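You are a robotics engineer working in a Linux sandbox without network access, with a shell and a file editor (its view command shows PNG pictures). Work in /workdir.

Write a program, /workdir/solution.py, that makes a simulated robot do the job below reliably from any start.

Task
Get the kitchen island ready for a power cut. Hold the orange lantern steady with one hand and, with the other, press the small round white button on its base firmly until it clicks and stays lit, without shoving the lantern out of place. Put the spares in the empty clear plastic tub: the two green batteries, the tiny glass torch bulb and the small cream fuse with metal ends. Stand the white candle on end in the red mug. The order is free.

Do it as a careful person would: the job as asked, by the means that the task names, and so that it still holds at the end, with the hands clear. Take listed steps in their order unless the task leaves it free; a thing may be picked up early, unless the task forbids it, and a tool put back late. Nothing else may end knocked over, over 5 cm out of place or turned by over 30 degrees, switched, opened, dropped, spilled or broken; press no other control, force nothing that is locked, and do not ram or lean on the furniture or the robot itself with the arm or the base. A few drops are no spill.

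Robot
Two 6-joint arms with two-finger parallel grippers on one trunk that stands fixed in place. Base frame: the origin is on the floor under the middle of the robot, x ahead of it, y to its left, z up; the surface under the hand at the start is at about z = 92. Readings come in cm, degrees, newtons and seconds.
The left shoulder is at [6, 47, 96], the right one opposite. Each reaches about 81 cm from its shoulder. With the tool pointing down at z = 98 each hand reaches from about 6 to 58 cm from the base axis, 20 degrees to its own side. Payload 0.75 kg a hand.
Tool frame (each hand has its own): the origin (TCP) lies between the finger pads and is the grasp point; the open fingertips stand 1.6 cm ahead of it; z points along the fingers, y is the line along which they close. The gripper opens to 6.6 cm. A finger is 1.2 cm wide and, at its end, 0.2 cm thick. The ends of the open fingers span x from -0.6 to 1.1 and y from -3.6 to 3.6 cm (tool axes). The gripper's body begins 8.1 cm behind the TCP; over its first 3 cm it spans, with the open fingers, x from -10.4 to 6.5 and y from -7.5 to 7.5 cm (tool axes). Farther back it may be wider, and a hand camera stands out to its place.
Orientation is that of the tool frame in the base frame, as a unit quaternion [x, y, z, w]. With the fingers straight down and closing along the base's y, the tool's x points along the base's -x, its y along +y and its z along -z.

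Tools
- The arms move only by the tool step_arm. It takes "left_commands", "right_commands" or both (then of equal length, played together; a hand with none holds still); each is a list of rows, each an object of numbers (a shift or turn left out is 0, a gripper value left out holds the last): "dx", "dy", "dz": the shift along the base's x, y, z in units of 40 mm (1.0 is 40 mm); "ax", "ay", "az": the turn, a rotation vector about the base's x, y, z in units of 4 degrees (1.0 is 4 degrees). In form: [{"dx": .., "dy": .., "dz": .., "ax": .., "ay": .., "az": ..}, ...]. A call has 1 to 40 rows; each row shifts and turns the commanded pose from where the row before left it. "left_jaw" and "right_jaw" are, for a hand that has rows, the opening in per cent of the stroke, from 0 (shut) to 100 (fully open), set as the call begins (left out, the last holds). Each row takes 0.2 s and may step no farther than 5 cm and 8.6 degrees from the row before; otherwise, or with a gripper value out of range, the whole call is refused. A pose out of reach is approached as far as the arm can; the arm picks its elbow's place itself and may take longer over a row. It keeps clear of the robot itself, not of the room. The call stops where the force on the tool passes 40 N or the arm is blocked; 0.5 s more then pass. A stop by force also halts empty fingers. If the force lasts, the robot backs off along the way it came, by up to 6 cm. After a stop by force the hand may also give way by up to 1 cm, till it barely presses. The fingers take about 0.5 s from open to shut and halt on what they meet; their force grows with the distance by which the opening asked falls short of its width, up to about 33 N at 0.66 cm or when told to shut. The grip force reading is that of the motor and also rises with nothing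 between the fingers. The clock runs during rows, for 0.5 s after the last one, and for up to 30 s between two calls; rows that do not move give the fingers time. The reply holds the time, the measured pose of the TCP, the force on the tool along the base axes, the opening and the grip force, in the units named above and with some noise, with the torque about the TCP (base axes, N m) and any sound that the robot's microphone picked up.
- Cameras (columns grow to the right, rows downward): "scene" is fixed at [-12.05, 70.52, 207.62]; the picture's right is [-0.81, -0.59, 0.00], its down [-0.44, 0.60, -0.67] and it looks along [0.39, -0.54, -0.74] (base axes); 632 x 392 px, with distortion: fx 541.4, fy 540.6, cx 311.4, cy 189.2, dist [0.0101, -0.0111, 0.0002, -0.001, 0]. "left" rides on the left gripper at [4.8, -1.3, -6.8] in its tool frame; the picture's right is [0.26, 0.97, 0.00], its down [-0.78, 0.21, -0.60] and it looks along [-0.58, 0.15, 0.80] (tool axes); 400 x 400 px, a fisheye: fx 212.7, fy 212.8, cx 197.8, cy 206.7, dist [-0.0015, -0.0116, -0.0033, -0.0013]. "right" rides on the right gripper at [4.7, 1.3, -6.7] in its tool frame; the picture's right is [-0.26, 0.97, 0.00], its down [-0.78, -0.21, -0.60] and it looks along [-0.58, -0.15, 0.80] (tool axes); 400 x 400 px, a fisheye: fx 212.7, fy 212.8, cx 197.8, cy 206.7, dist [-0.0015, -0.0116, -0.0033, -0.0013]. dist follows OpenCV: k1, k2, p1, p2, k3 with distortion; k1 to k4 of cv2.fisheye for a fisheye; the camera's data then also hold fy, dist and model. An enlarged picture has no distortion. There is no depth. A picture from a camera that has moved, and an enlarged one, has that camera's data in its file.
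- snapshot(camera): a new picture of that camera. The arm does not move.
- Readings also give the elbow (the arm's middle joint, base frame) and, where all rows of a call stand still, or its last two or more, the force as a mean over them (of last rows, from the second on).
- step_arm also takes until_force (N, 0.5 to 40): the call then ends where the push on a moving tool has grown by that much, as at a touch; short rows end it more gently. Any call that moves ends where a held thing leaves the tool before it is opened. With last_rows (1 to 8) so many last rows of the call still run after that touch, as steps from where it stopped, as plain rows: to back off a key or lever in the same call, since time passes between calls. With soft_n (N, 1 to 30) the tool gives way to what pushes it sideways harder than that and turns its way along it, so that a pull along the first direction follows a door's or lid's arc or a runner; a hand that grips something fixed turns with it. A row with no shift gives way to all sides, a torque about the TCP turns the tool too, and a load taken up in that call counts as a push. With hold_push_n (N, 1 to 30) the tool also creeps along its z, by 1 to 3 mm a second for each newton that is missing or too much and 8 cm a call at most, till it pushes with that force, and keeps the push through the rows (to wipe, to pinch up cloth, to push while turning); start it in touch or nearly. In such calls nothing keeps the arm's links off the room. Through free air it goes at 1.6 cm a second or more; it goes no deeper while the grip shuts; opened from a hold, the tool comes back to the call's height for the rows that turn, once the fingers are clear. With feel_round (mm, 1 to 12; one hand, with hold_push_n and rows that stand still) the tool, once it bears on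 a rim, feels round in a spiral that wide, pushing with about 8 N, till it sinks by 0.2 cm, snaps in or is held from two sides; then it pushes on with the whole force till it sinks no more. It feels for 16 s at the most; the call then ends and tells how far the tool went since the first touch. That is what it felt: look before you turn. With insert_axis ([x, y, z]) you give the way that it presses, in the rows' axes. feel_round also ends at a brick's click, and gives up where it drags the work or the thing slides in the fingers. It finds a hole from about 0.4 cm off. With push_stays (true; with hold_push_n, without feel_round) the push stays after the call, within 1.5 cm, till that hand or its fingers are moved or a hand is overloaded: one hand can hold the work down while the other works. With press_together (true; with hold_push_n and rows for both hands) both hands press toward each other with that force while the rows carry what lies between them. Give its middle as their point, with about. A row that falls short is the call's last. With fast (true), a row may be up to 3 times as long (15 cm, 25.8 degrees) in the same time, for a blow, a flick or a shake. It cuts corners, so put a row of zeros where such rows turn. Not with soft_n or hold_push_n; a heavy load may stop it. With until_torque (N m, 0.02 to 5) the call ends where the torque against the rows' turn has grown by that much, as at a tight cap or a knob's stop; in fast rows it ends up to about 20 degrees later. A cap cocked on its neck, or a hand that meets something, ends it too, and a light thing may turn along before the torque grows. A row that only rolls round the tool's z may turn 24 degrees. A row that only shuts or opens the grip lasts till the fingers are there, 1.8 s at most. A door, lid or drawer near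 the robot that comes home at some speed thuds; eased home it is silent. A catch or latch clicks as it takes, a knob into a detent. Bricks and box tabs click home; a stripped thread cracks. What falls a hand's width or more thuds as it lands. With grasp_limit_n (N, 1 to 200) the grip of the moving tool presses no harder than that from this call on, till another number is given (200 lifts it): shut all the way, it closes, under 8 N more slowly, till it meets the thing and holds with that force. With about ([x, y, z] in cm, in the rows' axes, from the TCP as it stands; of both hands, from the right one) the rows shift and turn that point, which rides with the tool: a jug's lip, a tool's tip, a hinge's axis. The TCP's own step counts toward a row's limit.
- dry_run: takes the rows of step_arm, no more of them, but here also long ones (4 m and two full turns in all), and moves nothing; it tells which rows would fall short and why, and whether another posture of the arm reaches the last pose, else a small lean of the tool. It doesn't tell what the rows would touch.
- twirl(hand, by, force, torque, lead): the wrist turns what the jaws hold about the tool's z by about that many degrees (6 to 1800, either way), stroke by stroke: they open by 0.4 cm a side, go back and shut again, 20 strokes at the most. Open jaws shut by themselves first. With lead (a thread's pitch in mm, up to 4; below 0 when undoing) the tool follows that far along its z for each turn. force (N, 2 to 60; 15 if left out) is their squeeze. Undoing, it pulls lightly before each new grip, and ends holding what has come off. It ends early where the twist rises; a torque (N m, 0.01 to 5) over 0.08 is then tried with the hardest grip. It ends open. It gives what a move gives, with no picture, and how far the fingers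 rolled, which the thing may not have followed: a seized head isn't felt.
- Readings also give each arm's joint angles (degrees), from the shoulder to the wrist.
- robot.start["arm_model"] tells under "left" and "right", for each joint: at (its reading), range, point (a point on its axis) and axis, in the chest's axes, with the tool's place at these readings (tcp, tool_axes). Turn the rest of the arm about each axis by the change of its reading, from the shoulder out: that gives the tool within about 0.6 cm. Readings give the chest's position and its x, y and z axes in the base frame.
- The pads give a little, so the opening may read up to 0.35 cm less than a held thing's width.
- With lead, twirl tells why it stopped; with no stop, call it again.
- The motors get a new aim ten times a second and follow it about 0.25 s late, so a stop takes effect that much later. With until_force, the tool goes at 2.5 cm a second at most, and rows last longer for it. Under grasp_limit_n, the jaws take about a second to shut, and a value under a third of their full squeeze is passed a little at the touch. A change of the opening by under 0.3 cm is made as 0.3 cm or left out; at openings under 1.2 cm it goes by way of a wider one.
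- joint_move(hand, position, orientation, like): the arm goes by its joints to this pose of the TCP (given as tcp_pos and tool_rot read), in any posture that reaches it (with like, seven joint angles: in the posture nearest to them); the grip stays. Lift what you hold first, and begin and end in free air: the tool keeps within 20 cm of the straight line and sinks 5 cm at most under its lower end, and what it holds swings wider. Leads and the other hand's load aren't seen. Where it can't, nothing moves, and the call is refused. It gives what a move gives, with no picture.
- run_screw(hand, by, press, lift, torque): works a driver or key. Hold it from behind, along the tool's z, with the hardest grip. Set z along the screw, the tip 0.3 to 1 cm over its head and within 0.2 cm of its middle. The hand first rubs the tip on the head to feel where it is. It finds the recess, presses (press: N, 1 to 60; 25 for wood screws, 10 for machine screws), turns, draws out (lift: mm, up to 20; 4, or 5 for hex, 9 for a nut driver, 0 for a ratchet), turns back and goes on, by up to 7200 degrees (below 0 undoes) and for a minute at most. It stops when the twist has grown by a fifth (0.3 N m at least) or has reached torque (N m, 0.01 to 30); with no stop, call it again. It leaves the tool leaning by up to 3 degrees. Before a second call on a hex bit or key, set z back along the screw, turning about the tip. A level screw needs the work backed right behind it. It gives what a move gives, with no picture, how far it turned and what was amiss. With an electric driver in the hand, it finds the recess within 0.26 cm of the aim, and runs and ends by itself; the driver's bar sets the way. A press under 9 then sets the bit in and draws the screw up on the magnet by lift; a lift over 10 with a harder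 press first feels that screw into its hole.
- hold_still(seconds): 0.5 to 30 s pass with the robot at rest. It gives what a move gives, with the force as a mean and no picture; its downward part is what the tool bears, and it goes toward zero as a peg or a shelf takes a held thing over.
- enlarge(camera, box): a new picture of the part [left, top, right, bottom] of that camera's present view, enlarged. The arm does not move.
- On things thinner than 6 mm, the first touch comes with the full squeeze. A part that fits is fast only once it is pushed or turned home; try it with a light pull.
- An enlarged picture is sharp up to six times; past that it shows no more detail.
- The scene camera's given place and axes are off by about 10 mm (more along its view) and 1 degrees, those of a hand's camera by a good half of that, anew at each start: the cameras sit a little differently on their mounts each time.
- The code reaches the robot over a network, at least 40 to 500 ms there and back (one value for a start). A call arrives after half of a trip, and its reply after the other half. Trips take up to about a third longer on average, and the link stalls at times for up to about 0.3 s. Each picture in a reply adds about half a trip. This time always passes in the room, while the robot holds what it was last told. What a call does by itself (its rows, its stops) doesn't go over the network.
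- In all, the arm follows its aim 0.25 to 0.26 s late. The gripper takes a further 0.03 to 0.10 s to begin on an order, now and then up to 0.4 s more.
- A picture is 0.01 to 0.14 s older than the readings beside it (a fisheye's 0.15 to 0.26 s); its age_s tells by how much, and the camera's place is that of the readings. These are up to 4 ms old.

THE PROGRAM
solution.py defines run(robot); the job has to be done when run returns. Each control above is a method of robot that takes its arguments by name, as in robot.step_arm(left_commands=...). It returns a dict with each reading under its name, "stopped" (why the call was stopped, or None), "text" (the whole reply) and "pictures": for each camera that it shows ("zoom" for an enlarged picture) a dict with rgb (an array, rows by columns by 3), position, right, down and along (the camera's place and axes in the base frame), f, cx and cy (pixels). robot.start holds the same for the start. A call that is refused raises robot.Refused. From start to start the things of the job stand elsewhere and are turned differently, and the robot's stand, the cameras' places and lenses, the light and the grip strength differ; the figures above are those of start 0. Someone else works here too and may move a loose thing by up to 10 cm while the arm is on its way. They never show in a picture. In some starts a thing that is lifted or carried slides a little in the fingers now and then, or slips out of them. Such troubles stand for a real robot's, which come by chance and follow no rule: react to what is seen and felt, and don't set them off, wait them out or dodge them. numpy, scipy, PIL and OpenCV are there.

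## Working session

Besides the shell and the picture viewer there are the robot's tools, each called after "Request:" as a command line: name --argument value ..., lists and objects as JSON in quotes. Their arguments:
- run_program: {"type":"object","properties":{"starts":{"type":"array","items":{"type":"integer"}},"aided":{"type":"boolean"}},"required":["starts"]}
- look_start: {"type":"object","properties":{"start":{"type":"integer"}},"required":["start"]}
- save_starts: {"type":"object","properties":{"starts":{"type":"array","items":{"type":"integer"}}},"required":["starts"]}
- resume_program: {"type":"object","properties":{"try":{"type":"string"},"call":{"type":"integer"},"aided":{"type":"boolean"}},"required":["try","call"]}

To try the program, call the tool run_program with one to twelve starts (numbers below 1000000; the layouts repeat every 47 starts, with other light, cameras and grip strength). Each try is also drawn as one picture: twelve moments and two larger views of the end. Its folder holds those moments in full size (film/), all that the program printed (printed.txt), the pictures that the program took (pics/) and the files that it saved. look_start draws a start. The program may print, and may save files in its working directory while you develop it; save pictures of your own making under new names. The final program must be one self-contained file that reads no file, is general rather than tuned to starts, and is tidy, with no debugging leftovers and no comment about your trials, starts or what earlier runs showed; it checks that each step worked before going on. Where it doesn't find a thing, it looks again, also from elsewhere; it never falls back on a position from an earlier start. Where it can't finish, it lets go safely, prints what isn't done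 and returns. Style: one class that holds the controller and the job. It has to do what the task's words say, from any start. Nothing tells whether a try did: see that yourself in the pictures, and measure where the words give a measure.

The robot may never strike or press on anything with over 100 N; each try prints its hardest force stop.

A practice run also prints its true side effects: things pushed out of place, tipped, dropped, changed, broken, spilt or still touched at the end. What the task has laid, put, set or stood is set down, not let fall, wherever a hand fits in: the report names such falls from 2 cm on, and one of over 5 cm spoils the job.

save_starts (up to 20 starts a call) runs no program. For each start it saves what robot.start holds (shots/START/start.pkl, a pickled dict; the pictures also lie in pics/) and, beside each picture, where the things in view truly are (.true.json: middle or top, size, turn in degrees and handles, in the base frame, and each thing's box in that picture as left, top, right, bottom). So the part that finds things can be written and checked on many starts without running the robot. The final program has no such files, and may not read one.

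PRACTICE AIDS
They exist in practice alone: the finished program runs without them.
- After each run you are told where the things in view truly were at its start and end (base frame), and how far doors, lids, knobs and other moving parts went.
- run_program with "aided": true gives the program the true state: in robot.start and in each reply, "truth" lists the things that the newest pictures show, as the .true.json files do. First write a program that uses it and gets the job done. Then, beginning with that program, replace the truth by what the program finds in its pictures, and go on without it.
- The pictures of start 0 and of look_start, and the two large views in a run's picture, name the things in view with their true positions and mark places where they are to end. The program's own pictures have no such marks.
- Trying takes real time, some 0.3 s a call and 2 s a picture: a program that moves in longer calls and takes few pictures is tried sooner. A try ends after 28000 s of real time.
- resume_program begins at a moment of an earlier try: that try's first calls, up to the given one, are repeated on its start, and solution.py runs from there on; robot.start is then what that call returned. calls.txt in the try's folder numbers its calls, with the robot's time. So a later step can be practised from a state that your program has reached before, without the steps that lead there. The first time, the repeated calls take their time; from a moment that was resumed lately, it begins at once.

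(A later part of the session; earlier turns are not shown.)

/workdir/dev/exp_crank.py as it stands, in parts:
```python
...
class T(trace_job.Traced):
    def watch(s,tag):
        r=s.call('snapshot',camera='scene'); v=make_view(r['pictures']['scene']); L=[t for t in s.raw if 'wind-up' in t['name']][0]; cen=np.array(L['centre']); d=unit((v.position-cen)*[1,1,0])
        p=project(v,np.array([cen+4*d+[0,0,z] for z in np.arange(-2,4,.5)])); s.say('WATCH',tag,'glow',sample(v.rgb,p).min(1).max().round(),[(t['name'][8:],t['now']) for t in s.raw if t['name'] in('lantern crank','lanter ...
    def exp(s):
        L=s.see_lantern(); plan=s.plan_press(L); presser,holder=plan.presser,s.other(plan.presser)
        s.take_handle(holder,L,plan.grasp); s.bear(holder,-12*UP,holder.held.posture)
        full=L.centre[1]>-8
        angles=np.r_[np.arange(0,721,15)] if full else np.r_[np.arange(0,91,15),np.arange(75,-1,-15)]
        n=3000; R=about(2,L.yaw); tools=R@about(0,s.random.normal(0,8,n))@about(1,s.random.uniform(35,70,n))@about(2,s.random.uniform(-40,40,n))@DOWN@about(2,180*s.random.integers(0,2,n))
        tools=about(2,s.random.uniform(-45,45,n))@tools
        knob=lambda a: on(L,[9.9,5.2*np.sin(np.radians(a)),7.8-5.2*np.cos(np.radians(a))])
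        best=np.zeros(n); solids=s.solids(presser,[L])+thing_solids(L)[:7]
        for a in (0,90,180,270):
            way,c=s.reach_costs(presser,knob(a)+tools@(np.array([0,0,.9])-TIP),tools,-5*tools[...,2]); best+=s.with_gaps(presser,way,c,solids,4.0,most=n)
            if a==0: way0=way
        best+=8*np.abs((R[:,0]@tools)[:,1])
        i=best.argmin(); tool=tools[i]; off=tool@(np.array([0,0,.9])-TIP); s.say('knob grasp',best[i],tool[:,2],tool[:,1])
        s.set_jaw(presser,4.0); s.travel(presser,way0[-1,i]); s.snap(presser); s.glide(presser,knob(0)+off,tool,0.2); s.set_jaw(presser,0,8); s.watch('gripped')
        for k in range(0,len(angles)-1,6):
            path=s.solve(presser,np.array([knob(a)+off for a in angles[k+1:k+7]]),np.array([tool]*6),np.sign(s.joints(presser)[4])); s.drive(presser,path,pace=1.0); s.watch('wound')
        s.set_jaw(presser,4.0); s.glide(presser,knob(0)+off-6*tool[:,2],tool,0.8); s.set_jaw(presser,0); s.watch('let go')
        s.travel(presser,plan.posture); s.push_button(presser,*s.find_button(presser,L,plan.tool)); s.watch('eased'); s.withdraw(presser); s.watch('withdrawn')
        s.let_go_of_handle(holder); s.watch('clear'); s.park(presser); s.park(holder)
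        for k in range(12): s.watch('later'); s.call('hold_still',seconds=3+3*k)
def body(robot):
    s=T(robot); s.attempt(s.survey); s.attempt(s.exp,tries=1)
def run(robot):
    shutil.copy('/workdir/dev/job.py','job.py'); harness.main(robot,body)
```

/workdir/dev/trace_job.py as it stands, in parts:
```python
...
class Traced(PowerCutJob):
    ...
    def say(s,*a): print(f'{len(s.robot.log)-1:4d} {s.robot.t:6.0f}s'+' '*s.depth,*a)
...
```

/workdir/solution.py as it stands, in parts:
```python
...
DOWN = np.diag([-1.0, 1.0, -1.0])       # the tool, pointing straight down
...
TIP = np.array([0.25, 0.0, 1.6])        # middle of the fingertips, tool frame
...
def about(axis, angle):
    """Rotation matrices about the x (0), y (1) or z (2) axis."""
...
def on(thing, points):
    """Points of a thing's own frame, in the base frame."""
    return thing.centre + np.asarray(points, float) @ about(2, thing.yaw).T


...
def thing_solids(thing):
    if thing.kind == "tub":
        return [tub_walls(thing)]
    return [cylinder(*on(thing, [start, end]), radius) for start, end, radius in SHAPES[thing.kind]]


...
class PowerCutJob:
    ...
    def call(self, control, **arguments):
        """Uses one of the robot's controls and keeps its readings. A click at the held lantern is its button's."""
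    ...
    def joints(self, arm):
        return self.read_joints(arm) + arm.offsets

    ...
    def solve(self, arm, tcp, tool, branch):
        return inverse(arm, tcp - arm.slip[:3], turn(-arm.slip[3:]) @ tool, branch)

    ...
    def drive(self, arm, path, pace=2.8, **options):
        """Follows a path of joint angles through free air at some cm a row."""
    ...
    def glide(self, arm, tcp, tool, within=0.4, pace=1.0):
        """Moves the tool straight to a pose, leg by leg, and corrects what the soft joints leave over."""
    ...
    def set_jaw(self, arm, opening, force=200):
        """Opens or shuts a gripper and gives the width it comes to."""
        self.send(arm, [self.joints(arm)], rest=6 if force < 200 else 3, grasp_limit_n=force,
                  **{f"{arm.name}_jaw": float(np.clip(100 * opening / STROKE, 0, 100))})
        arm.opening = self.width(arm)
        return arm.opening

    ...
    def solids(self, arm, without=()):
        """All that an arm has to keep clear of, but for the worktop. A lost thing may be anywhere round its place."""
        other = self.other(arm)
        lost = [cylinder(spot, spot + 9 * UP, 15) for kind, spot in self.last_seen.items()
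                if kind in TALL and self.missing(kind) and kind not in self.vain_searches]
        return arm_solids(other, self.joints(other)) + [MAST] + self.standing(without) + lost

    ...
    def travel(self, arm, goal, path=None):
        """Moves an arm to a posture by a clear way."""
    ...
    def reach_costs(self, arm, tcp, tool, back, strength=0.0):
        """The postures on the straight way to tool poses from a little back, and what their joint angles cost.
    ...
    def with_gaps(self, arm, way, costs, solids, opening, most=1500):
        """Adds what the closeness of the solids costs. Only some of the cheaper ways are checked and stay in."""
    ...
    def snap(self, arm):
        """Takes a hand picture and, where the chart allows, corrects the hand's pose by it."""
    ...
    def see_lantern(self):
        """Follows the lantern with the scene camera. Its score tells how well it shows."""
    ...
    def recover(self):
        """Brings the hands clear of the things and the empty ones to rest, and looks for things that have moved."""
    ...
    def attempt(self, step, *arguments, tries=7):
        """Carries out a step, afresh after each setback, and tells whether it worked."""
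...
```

```bash
cd /workdir; python3 - <<'E'
s=open('dev/exp_crank.py').read()
a=s.index('    def exp(s):'); b=s.index('def body')
s=s[:a]+'''    def exp(s):
        L=s.see_lantern(); full=L.centre[1]>-8
        angles=np.r_[np.arange(0,721,15)] if full else np.r_[np.arange(0,91,15),np.arange(75,-1,-15)]
        n=3000; R=about(2,L.yaw); tools=R@about(1,s.random.uniform(30,70,n))@about(2,s.random.uniform(-40,40,n))@DOWN@about(2,180*s.random.integers(0,2,n))
        tools=about(2,s.random.uniform(-45,45,n))@tools
        knob=lambda a: on(L,[9.9,5.2*np.sin(np.radians(a)),7.8-5.2*np.cos(np.radians(a))])
        opts=[]
        for arm in s.arms:
            best=15*np.abs((R[:,0]@tools)[:,1]); solids=s.solids(arm,[L])+thing_solids(L)[:7]; ws=[]
            for a in (0,90,180,270) if full else (0,90):
                way,c=s.reach_costs(arm,knob(a)+tools@(np.array([0,0,.9])-TIP),tools,-5*tools[...,2]); best+=s.with_gaps(arm,way,c,solids,4.0,most=n); ws.append(way)
                best[np.abs(way[0]-ws[0][0]).max(1)>60]=np.inf
            i=best.argmin(); opts.append((best[i],arm,tools[i],ws[0][-1,i]))
        c,arm,tool,q=min(opts,key=lambda o:o[0]); off=tool@(np.array([0,0,.9])-TIP); s.say('knob grasp',arm.name,c,tool[:,2],tool[:,1])
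        if not np.isfinite(c): return
        s.set_jaw(arm,4.0); s.travel(arm,q); s.snap(arm); s.glide(arm,knob(0)+off,tool,0.2); s.set_jaw(arm,0,12); s.watch('gripped')
        for k in range(0,len(angles)-1,6):
            path=s.solve(arm,np.array([knob(a)+off for a in angles[k+1:k+7]]),np.array([tool]*6),np.sign(s.joints(arm)[4])); s.drive(arm,path,pace=1.0); s.watch('wound')
        s.set_jaw(arm,4.0); s.glide(arm,knob(0)+off-6*tool[:,2],tool,0.8); s.watch('let go')
    def withdraw(s,arm):
        if s.clicked: s.watch('before withdrawing')
        super().withdraw(arm)
        if s.clicked: s.watch('withdrawn')
def body(robot):
    s=T(robot); s.attempt(s.survey); s.attempt(s.exp,tries=1); s.attempt(s.light_lantern,tries=2); s.recover()
    for k in range(12): s.watch('later'); s.call('hold_still',seconds=min(3+3*k,30))
'''+s[s.index('def run(robot)'):]
open('dev/exp_crank.py','w').write(s)
E
cp dev/exp_crank.py solution.py
```

```text
(no output)
```

Request:
run_program --starts '[122,105]' --aided true

```text
start 122: the program ran to its end; ended at 453 s after 137 calls; force stops 0; side effects: none; picture: runs/043_start122/film.png
truly, at the start (base frame, cm): wind-up lantern middle [48.6, -10.5, 105.4], turned -177.0 degrees; lantern switch middle [48.3, -4.2, 96.5], slid to -0.0 (shut 0.0, open 0.4); torch battery middle [36.9, 39.1, 95.0], turned -169.0 degrees; food tub middle [49.7, 20.5, 95.5], turned -177.0 degrees; torch battery middle [54.0, 31.2, 95.0], turned -139.0 degrees; torch bulb middle [47.1, 11.2, 92.6], turned -51.0 degrees; cartridge fuse middle [31.4, 24.4, 92.7], turned -152.0 degrees; household candle middle [34.2, -6.7, 93.0], turned 164.0 degrees; red mug middle [44.9, -33.2, 96.5], turned 9.0 degrees; lantern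 crank middle [39.7, -10.9, 95.5], turned to 0.0 degrees (shut 0.0, open 360.0); island gadget cupboard right drawer middle [46.8, -51.7, 76.8], slid to 0.0 (shut 0.0, open 30.0); coconut piece middle [63.7, 19.3, 93.1], turned 96.0 degrees; coconut piece middle [63.7, 24.7, 93.1], turned 105.0 degrees; fried plantain piece middle [67.6, -38.4, 93.9], turned 90.0 degrees; juice glass middle [63.0, 5.0, 96.8], turned 90.0 degrees
truly, at the end (base frame, cm): wind-up lantern middle [48.6, -11.6, 105.4], turned 178.0 degrees; lantern switch middle [48.8, -5.2, 96.5], slid to -0.0 (shut 0.0, open 0.4); torch battery middle [36.9, 39.1, 95.0], turned -169.0 degrees; food tub middle [49.7, 20.5, 95.5], turned -177.0 degrees; torch battery middle [54.0, 31.2, 95.0], turned -139.0 degrees; torch bulb middle [47.1, 11.2, 92.6], turned -51.0 degrees; cartridge fuse middle [31.4, 24.4, 92.7], turned -152.0 degrees; household candle middle [34.2, -6.7, 93.0], turned 164.0 degrees; red mug middle [44.9, -33.2, 96.5], turned 9.0 degrees; juice glass middle [62.0, 40.0, 96.8], turned 90.0 degrees
truly, parts that move: lantern switch slides from 0 (shut) to 4 (open) mm: -0 at the start, -0 to 4 on the way, -0 at the end; lantern crank turns from 0 (shut) to 360 (open) degrees: 0 at the start, -1.7 to 1.2 on the way, -0.6 at the end; island gadget cupboard right drawer slides from 0 (shut) to 300 (open) mm: 0 at the start, 0 to 0 on the way, 0 at the end; island bowl cupboard right drawer slides from 0 (shut) to 300 (open) mm: 0 at the start, 0 to 0 on the way, 0 at the end; island gadget cupboard left drawer slides from 0 (shut) to 300 (open) mm: 0 at the start, 0 to 0 on the way, 0 at the end

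start 105: the program ran to its end; ended at 369 s after 90 calls; force stops 0; side effects: lantern tipped; lantern was pushed out of place; juice glass1 was pushed out of place; picture: runs/043_start105/film.png
truly, at the start (base frame, cm): wind-up lantern middle [55.1, -4.6, 105.4], turned -174.0 degrees; lantern switch middle [54.4, 1.7, 96.5], slid to -0.0 (shut 0.0, open 0.4); torch battery middle [39.6, 40.2, 95.0], turned 127.0 degrees; food tub middle [57.6, 27.0, 95.5], turned -3.0 degrees; torch battery middle [48.9, 49.4, 95.0], turned -168.0 degrees; torch bulb middle [47.4, 8.7, 92.6], turned -69.0 degrees; cartridge fuse middle [46.5, 27.9, 92.7], turned 27.0 degrees; household candle middle [40.2, -9.3, 93.0], turned -12.0 degrees; red mug middle [54.4, -29.3, 96.5], turned 108.0 degrees; lantern crank middle [46.3, -5.6, 95.5], turned to 0.0 degrees (shut 0.0, open 360.0); island gadget cupboard right drawer middle [51.8, -46.6, 76.8], slid to 0.0 (shut 0.0, open 30.0)
truly, at the end (base frame, cm): wind-up lantern middle [63.8, 9.3, 97.8], turned 84.0 degrees; lantern switch middle [54.4, 7.4, 92.7], slid to 0.15 (shut 0.0, open 0.4); torch battery middle [39.6, 40.2, 95.0], turned 127.0 degrees; food tub middle [57.6, 27.2, 95.5], turned -4.0 degrees; torch battery middle [48.9, 49.4, 95.0], turned -168.0 degrees; torch bulb middle [47.4, 8.7, 92.6], turned -69.0 degrees; cartridge fuse middle [46.5, 27.9, 92.7], turned 27.0 degrees; household candle middle [40.2, -9.3, 93.0], turned -12.0 degrees; red mug middle [54.4, -29.3, 96.5], turned 108.0 degrees
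truly, parts that move: lantern switch slides from 0 (shut) to 4 (open) mm: -0 at the start, -0 to 1.5 on the way, 1.5 at the end; lantern crank turns from 0 (shut) to 360 (open) degrees: 0 at the start, -4.6 to 1.8 on the way, -4.6 at the end; island gadget cupboard right drawer slides from 0 (shut) to 300 (open) mm: 0 at the start, 0 to 0 on the way, 0 at the end; island gadget cupboard left drawer slides from 0 (shut) to 300 (open) mm: 0 at the start, 0 to 0 on the way, 0 at the end
```

```bash
cd /workdir; cp dev/final_v1.py solution.py; for n in 122 105; do echo "== $n"; grep -E "WATCH|SETBACK|SOUND|knob|Error|  push \[" runs/043_start$n/log.txt | cut -c1-150; done
```

```text
== 122
  32     67s knob grasp right 0.26674967541059014 [ 0.58  0.1  -0.81] [ 0.07 -1.   -0.07]
  39     86s WATCH gripped glow 61.0 [('switch', -0.0), ('crank', 1.2)]
  41     90s WATCH wound glow 55.0 [('switch', -0.0), ('crank', -1.7)]
  43     94s WATCH wound glow 55.0 [('switch', -0.0), ('crank', -0.7)]
  47    101s WATCH let go glow 58.0 [('switch', -0.0), ('crank', -0.7)]
  77    157s    push [-0.08 -0.24 -0.01] F [ 13. -14.  -0.] heard None 
  78    159s    push [-0.14 -0.19  0.  ] F [ 14. -16.  -1.] heard None 
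  79    161s    push [-0.1  -0.13 -0.02] F [ 12. -16.  -1.] heard None 
  80    163s    push [-0.08 -0.09 -0.01] F [ 11. -15.  -0.] heard None 
   SOUND 81 heard click
  82    165s    push [-0.07  0.04 -0.04] F [  7. -11.   2.] heard click [([48.6, -11.6, 105.4], 178.0, 0), 0.25]
  84    167s    push [-0.05  0.12 -0.09] F [ 11. -17.   0.] heard None [([48.6, -11.6, 105.4], 178.0, 0), 0.33]
  86    170s    push [-0.11  0.22 -0.01] F [ 14. -20.  -1.] heard None [([48.6, -11.6, 105.4], 178.0, 0), 0.4]
  88    172s    push [-0.15  0.21  0.  ] F [ 15. -22.  -1.] heard None [([48.6, -11.6, 105.4], 178.0, 0), 0.4]
  90    175s    push [-0.15  0.23 -0.01] F [  9. -17.   0.] heard None [([48.6, -11.6, 105.4], 178.0, 0), 0.4]
  92    177s    push [-0.24  0.18 -0.07] F [ 11. -13.  -0.] heard None [([48.6, -11.6, 105.4], 178.0, 0), 0.31]
  93    177s  WATCH before withdrawing glow 56.0 [('switch', 0.31), ('crank', -0.6)]
  96    183s  WATCH withdrawn glow 54.0 [('switch', -0.0), ('crank', -0.6)]
 101    188s  WATCH before withdrawing glow 56.0 [('switch', -0.0), ('crank', -0.6)]
 104    193s  WATCH withdrawn glow 57.0 [('switch', -0.0), ('crank', -0.6)]
 107    196s  WATCH before withdrawing glow 52.0 [('switch', -0.0), ('crank', -0.6)]
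 108    196s  WATCH withdrawn glow 54.0 [('switch', -0.0), ('crank', -0.6)]
 109    196s  WATCH before withdrawing glow 54.0 [('switch', -0.0), ('crank', -0.6)]
 110    196s  WATCH withdrawn glow 50.0 [('switch', -0.0), ('crank', -0.6)]
 114    209s WATCH later glow 58.0 [('switch', -0.0)]
 116    214s WATCH later glow 55.0 [('switch', -0.0)]
 118    222s WATCH later glow 61.0 [('switch', -0.0)]
 120    232s WATCH later glow 60.0 [('switch', -0.0)]
 122    246s WATCH later glow 60.0 [('switch', -0.0)]
 124    262s WATCH later glow 60.0 [('switch', -0.0)]
 126    282s WATCH later glow 57.0 [('switch', -0.0)]
 128    304s WATCH later glow 59.0 [('switch', -0.0)]
 130    330s WATCH later glow 61.0 [('switch', -0.0)]
 132    358s WATCH later glow 60.0 [('switch', -0.0)]
 134    390s WATCH later glow 59.0 [('switch', -0.0)]
 136    421s WATCH later glow 58.0 [('switch', -0.0)]
== 105
  31     59s knob grasp right 0.6873378714414116 [ 0.59  0.13 -0.79] [ 0.09 -0.99 -0.1 ]
  39     78s WATCH gripped glow 64.0 [('switch', -0.0), ('crank', 1.8)]
  41     81s WATCH wound glow 78.0 [('switch', -0.0), ('crank', -2.9)]
  43     84s WATCH wound glow 71.0 [('switch', -0.0), ('crank', -2.5)]
   SOUND 44 heard click
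  44     88s SETBACK the right arm was stopped: stopped in row 8 (right hand): the held thing left the tool; the commanded pose is now the measured on
  54    108s SETBACK the lantern does not show where it was
  63    127s SETBACK the lantern does not show where it was
  67    136s WATCH later glow 140.0 [('switch', 0.15)]
  69    140s WATCH later glow 139.0 [('switch', 0.15)]
  71    147s WATCH later glow 139.0 [('switch', 0.15)]
  73    156s WATCH later glow 139.0 [('switch', 0.15)]
  75    169s WATCH later glow 137.0 [('switch', 0.15)]
  77    185s WATCH later glow 140.0 [('switch', 0.15)]
  79    203s WATCH later glow 140.0 [('switch', 0.15)]
  81    225s WATCH later glow 141.0 [('switch', 0.15)]
  83    249s WATCH later glow 140.0 [('switch', 0.15)]
  85    277s WATCH later glow 139.0 [('switch', 0.15)]
  87    308s WATCH later glow 141.0 [('switch', 0.15)]
  89    338s WATCH later glow 139.0 [('switch', 0.15)]
```

```bash
cd /workdir; ls; ls dev src; wc -l src/*.py; md5sum solution.py dev/final_v1.py dev/job.py; df -h . | tail -1
```

```text
dev
pics
runs
shots
solution.py
src
start0
dev:
__pycache__
aid.py
aims.py
ba0.py
ba1.py
base.py
build.sh
calls.py
data.py
edges.pkl
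edit.py
empty_eval.py
evalfind.py
exp_crank.py
exp_lantern1.py
exp_pairs.py
exp_swing.py
exp_turned.py
feas.py
feas2.py
feas3.py
feas4.py
feas5.py
final_v1.py
full.py
glow.py
grip.py
harness.py
held.py
held_est.py
held_eval.py
heldshow.py
inside.py
inside_eval.py
inside_eval2.py
inside_eval3.py
inside_eval4.py
inside_eval5.py
job.py
lan.py
lant.py
lantern_only.py
lastpics.py
litshow.py
m.png
montage.py
o.txt
owed.py
pair_eval.py
phantom.py
pics.py
pp.py
press.py
reach.py
reg0.py
rel.py
replay.py
show.sh
showsurvey.py
stiff.py
tab.py
trace_job.py
truth.py
tubs.py
verdict.py
why.py

src:
00_head.py
10_geom.py
20_views.py
30_things.py
35_find.py
40_ctrl.py
50_see.py
60_track.py
70_carry.py
80_lantern.py
90_main.py
99_run.py
    42 src/00_head.py
   246 src/10_geom.py
   263 src/20_views.py
   138 src/30_things.py
   253 src/35_find.py
   291 src/40_ctrl.py
   206 src/50_see.py
   146 src/60_track.py
   280 src/70_carry.py
   235 src/80_lantern.py
    50 src/90_main.py
     4 src/99_run.py
  2154 total
10e6f986a9f7e6a7ec217181994a6116  solution.py
10e6f986a9f7e6a7ec217181994a6116  dev/final_v1.py
cf40bdae2a45561eed41c1fd6f7bfee0  dev/job.py
/dev/vda        252G   21G   61G  26% /
```

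```bash
cd /workdir; cat src/80_lantern.py
```

```text
    # -- the lantern

    def plan_press(self, lantern, count=30000):
        """The cheapest way to hold the lantern, at some pose, with one hand and press its button with the other."""
        others = self.standing([self.known("lantern")]) + [MAST]
        body, plans = thing_solids(lantern), []
        for presser in self.arms:
            holder = self.other(presser)
            tcp, tool, cost = presses(lantern, self.random, count)
            way, reach = self.reach_costs(presser, tcp, tool, 5 * heading(lantern.yaw - 90), strength=6)
            solids = others + [eased(part, on(lantern, BUTTON)) for part in body]
            cost = self.with_gaps(presser, way, cost + reach, solids, 0, most=count // 6)
            best = cost.argmin()
            if np.isfinite(cost[best]):
                presser_solids = [solid for q in way[[0, -1], best] for solid in arm_solids(presser, q)]
                holds = self.rate_grasps(holder, lantern, others + body + presser_solids,
                                         strength=3, count=count // 3 + 3000, lifting=False)
                if len(holds.cost):
                    hold = among(holds, holds.cost.argmin())
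                    plans.append(SimpleNamespace(presser=presser, tool=tool[best], posture=way[-1, best],
                                                 grasp=hold, cost=cost[best] + hold.cost))
        return cheapest(plans)

    def plan_shift(self, lantern, goal):
        """The cheapest clear way for the lantern to a pose: the poses along it, where it may rest, and its lift.

        It needs no lift for a turn, which can take it a little way too.
        """
        solids = self.standing([lantern]) + [lambda p: p[..., 0] - self.edge + 8]
        shift, swing, plans = goal.centre - lantern.centre, wrap(goal.yaw - lantern.yaw), []
        for swing in (swing, swing - 360 * np.sign(swing))[:1 + (abs(swing) > 100)]:
            share = np.linspace(0, 1, int(max(length(shift), abs(swing) / 6)) + 2)
            centres, yaws = lantern.centre + share[:, None] * shift, lantern.yaw + share * swing
            rooms = {lift: room_for("lantern", centres + 0.8 * lift * UP, about(2, yaws), solids) for lift in (0, 2, 7)}
            needed, slides = min(1.0, rooms[0][0] - 0.2, rooms[0][-1] - 0.2), length(shift) < 0.8 + abs(swing) / 40
            plans += [SimpleNamespace(centres=centres, yaws=yaws, rests=rooms[0] > needed, lift=lift,
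                                      cost=abs(swing) / 90 + 0.8 * length(shift) + 1.5 * lift)
                      for lift in rooms if rooms[lift].min() > needed and (lift or slides)]
        return cheapest(plans)

    def pressing_pose(self, lantern):
        """The pose, as near to its own as may be, at which the lantern can be held and its button reached."""
        plan = self.plan_press(lantern)
        best, least = lantern, plan.cost - 5 + 3 * self.misses if plan else np.inf
        distances = np.r_[np.zeros(40), np.sort(self.random.uniform(1, 22, 1200))]
        yaws = np.r_[np.linspace(0, 360, 40, endpoint=False), self.random.uniform(0, 360, 1200)]
        shifts = distances[:, None] * heading(self.random.uniform(0, 360, len(yaws)))
        centres = (self.lantern_place or lantern).centre + shifts
        reaches = np.array([length(centres + 10 * heading(yaws - 90) - arm.shoulder) for arm in self.arms])
        holds = np.array([length(centres - arm.shoulder) for arm in self.arms[::-1]])
        room = room_for("lantern", centres, about(2, yaws), self.standing([lantern]))
        likely = (room > 1) & (centres[:, 0] > self.edge + 6.5) & ((reaches < 76) & (holds < 74)).any(0)
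        for i in np.flatnonzero(likely):
            if 0.8 * distances[i] + 3 > least:
                break
            goal = make_thing("lantern", centres[i], yaws[i])
            shift = self.plan_shift(lantern, goal)
            plan = shift and shift.cost + 2.5 < least and self.plan_press(goal, 2400)
            if plan and plan.cost + shift.cost + 1 < least:
                cost = plan.cost + shift.cost + self.toil(lantern, shift)
                best, least = (goal, cost) if cost < least else (best, least)
        return best

    def toil(self, lantern, shift):
        """What the strokes cost that take the lantern all along a way. It is infinite if the arms cannot do so."""
        first, total = 0, 0.0
        while first < len(shift.yaws) - 1:
            stroke = cheapest(self.plan_stroke(arm, lantern, shift, first) for arm in self.arms)
            if stroke is None or total > 15:
                return np.inf
            first, total = stroke.last, total + 0.15 * stroke.cost * (stroke.last - first)
        return total

    def plan_stroke(self, arm, lantern, shift, first=0):
        """The grasp with which an arm takes the lantern farthest and most easily along its way, from a step on."""
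        solids, count = self.solids(arm, [lantern]), len(shift.yaws)
        start = make_thing("lantern", shift.centres[first], shift.yaws[first])
        grasp = self.rate_grasps(arm, start, solids + thing_solids(start), count=2500)
        q, going = grasp.way[:, 0], np.arange(len(grasp.cost))
        strain, costs = np.zeros(len(going)), np.full((count, len(going)), np.inf)
        for step in range(first, count):
            facing = about(2, shift.yaws[step])
            tcp, tool = shift.centres[step] + grasp.tcp[going] @ facing.T, facing @ grasp.tool[going]
            lifted, down, away = (self.solve(arm, tcp + offset, tool, np.sign(q[:, 4]))
                                  for offset in (shift.lift * UP, 0, grasp.back[going] @ facing.T))
            able = (comfort(arm, lifted) > 0) & (lifted[:, 2] - arm.crook > 34) & (np.abs(lifted - q).max(1) < 25)
            able[able] = self.gap(arm, lifted[able], solids, GRIPS["lantern"][1]) > 1.5
            strain[going] = np.maximum(strain[going], np.exp((62 + 25 * (shift.lift > 0) - lifted[:, 2]) / 12))
            if shift.rests[step] and step > first:
                ends = going[able & (np.minimum(comfort(arm, down), comfort(arm, away)) > 0)]
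                costs[step, ends] = (5 + grasp.cost + 6 * grasp.tool[:, 2, 1] ** 2 + strain)[ends] / (step - first)
            q, going = lifted[able], going[able]
        costs[-1] *= 0.7
        if not np.isfinite(costs).any():
            return None
        last, best = np.unravel_index(costs.argmin(), costs.shape)
        return SimpleNamespace(arm=arm, grasp=among(grasp, best), last=last, cost=costs[last, best])

    def see_lantern(self):
        """Follows the lantern with the scene camera. Its score tells how well it shows."""
        lantern = self.obtain("lantern")
        view = self.overview(lantern)
        found = settle(settle(lantern, [view], 1.5, self.random), [view], 0.5, self.random)
        anew = self.detect("lantern", [view], lantern.centre, without=[lantern])
        if anew and anew.score > found.score + 0.07:
            found = anew
        if found.score > ENOUGH["lantern"]:
            lantern.centre, lantern.yaw = found.centre, found.yaw
        lantern.score = found.score
        return lantern

    def take_handle(self, arm, lantern, grasp):
        """Grips the lantern's handle, and gives the lantern's pose as that hand sees it."""
        planned = lantern.centre
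        self.approach(arm, lantern, grasp)
        if length(self.see_lantern().centre - planned) > 1.5:
            raise Setback("the lantern has been moved")
        seen = settle(lantern, [self.glance(arm)], 0.5, self.random, free_height=True)
        if max(lantern.score, 1.4 * seen.score) < ENOUGH["lantern"]:
            raise Setback("the lantern does not show where it was")
        if length(seen.centre - lantern.centre) > 1.3:
            seen = lantern
        self.lantern_place = self.lantern_place or make_thing("lantern", lantern.centre, lantern.yaw)
        self.close_in(arm, seen, grasp)
        self.grip(arm, lantern, grasp)
        return seen

    def move_lantern(self, goal, within):
        """Brings the lantern by its handle to within some cm of a pose, in as many strokes as it takes."""
        for strokes in range(8):
            lantern = self.see_lantern()
            apart, askew = length(goal.centre - lantern.centre), abs(wrap(goal.yaw - lantern.yaw))
            if apart < within + 0.15 * strokes and askew < 10 + strokes:
                return lantern
            shift = self.plan_shift(lantern, goal)
            stroke = shift and cheapest(self.plan_stroke(arm, lantern, shift) for arm in self.arms)
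            if stroke:
                self.stroke(lantern, shift, stroke)
            elif apart < 3:     # too far away to be lifted, it may yet be turned nearly where it stands
                goal = make_thing("lantern", 0.75 * goal.centre + 0.25 * lantern.centre, goal.yaw)
            else:
                raise Setback("there is no way to move the lantern")
        raise Setback("the lantern does not come to its place")

    def stroke(self, lantern, shift, stroke):
        """Takes up most of the lantern's weight, moves it some steps along its way and lets go of it."""
        arm, steps = stroke.arm, slice(stroke.last + 1)
        lever = about(2, self.take_handle(arm, lantern, stroke.grasp).yaw) @ stroke.grasp.tcp
        (tcp, tool), turns = self.pose(arm), about(2, shift.yaws[steps] - shift.yaws[0])
        tcps = tcp - lever + turns @ lever + shift.centres[steps] - shift.centres[0] + shift.lift * UP
        self.bear(arm, RELIEF * UP, self.joints(arm))
        if shift.lift:
            self.glide(arm, tcps[0], tool, pace=0.4)
        path = self.solve(arm, tcps, turns @ tool, np.sign(self.joints(arm)[4]))
        self.drive(arm, path[1:], pace=0.4 if shift.lift else 0.9)
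        if shift.lift:
            self.glide(arm, tcps[-1] + (1.2 - shift.lift) * UP, turns[-1] @ tool, within=0.3, pace=0.4)
        self.check_grip(arm)
        self.let_go_of_handle(arm)
        self.park(arm)

    def let_go_of_handle(self, arm):
        """Rests the lantern on the worktop where it is and takes the hand away."""
        grasp, (tcp, tool) = arm.held.grasp, self.pose(arm)
        rest = np.r_[tcp[:2], self.pose(arm, arm.held.posture)[0][2]]
        if tcp[2] > rest[2] + 0.3:
            self.drive(arm, self.line(arm, self.joints(arm), rest, tool), pace=0.4)
        self.bear(arm, np.zeros(3), self.joints(arm))
        tcp, tool = self.pose(arm)
        arm.way_out = tcp + tool @ grasp.tool.T @ grasp.back, tool
        self.release(arm, GRIPS["lantern"][1])
        self.withdraw(arm)

    def find_button(self, arm, lantern, tool):
        """Brings a shut hand close before the button, locating that from two views on the way."""
        button, views = make_thing("button", lantern.centre, lantern.yaw), []
        inward = heading(lantern.yaw + 90)
        for back, spread in ((2.2, 0.9), (1.5, 0.5)):
            views.append(self.glance(arm))
            button = settle(button, views, spread, self.random, free_height=True)
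            if button.score < ENOUGH["button"]:
                raise Setback("the button does not show")
            tcp = on(button, BUTTON) - touch_points(tool, inward)
            arm.way_out = tcp - 5 * inward, tool
            self.glide(arm, tcp - back * inward, tool, within=0.25)
        return tcp, inward

    def push_button(self, arm, tcp, inward):
        """Feeds a fingertip forward until the button clicks, presses it home and eases off again."""
        tool, holder = self.pose(arm)[1], self.other(arm)
        for back in (1.0, 0.5):
            self.drive(arm, self.line(arm, self.joints(arm), tcp - back * inward, tool), pace=0.5)
        pushed, gained, deepest, steps = 0.0, 1.0, 1.4, 30
        while steps and (self.clicked or pushed < 24):
            q, (here, facing) = self.joints(arm), self.pose(arm)
            depth = (here - tcp) @ inward
            aside = here - tcp - depth * inward
            if length(aside) > 0.8 or depth > deepest:
                break
            step = self.solve(arm, here - 0.4 * aside + 0.2 * (gained > 0.06) * inward, facing, np.sign(q[4])) - q
            if gained <= 0.06:
                step, pushed = step + joint_torques(arm, q, 2 * inward) / STIFFNESS, pushed + 2
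            if pushed > 10 and not self.clicked:
                self.bear(holder, holder.burden - 2 * UP, holder.held.posture)
            self.shift_aim(arm, arm.aim + step)
            gained, steps = (self.pose(arm)[0] - here) @ inward, steps - 1
            if self.clicked:
                deepest, steps = min(deepest, depth + gained + 0.3), min(steps, 4)
        self.shift_aim(arm, self.aim_for(arm, self.joints(arm)))

    def light_lantern(self):
        """Holds the lantern down by its handle and presses its button with the other hand."""
        if self.clicked:
            return
        lantern = self.move_lantern(self.pressing_pose(self.see_lantern()), within=1.6)
        plan = self.plan_press(lantern)
        if plan is None:
            raise Setback("the hands cannot reach both handle and button")
        presser, holder = plan.presser, self.other(plan.presser)
        self.set_jaw(presser, 0)
        self.take_handle(holder, lantern, plan.grasp)
        self.misses += 1
        self.travel(presser, plan.posture)
        self.bear(holder, -12 * UP, holder.held.posture)
        self.push_button(presser, *self.find_button(presser, lantern, plan.tool))
        self.withdraw(presser)
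        self.let_go_of_handle(holder)
        if not self.clicked:
            raise Setback("the button did not click")

    def restore_lantern(self):
        """Puts the lantern back as it stood, if it had to be turned or moved."""
        if self.lantern_place:
            self.move_lantern(self.lantern_place, within=1.0)
```

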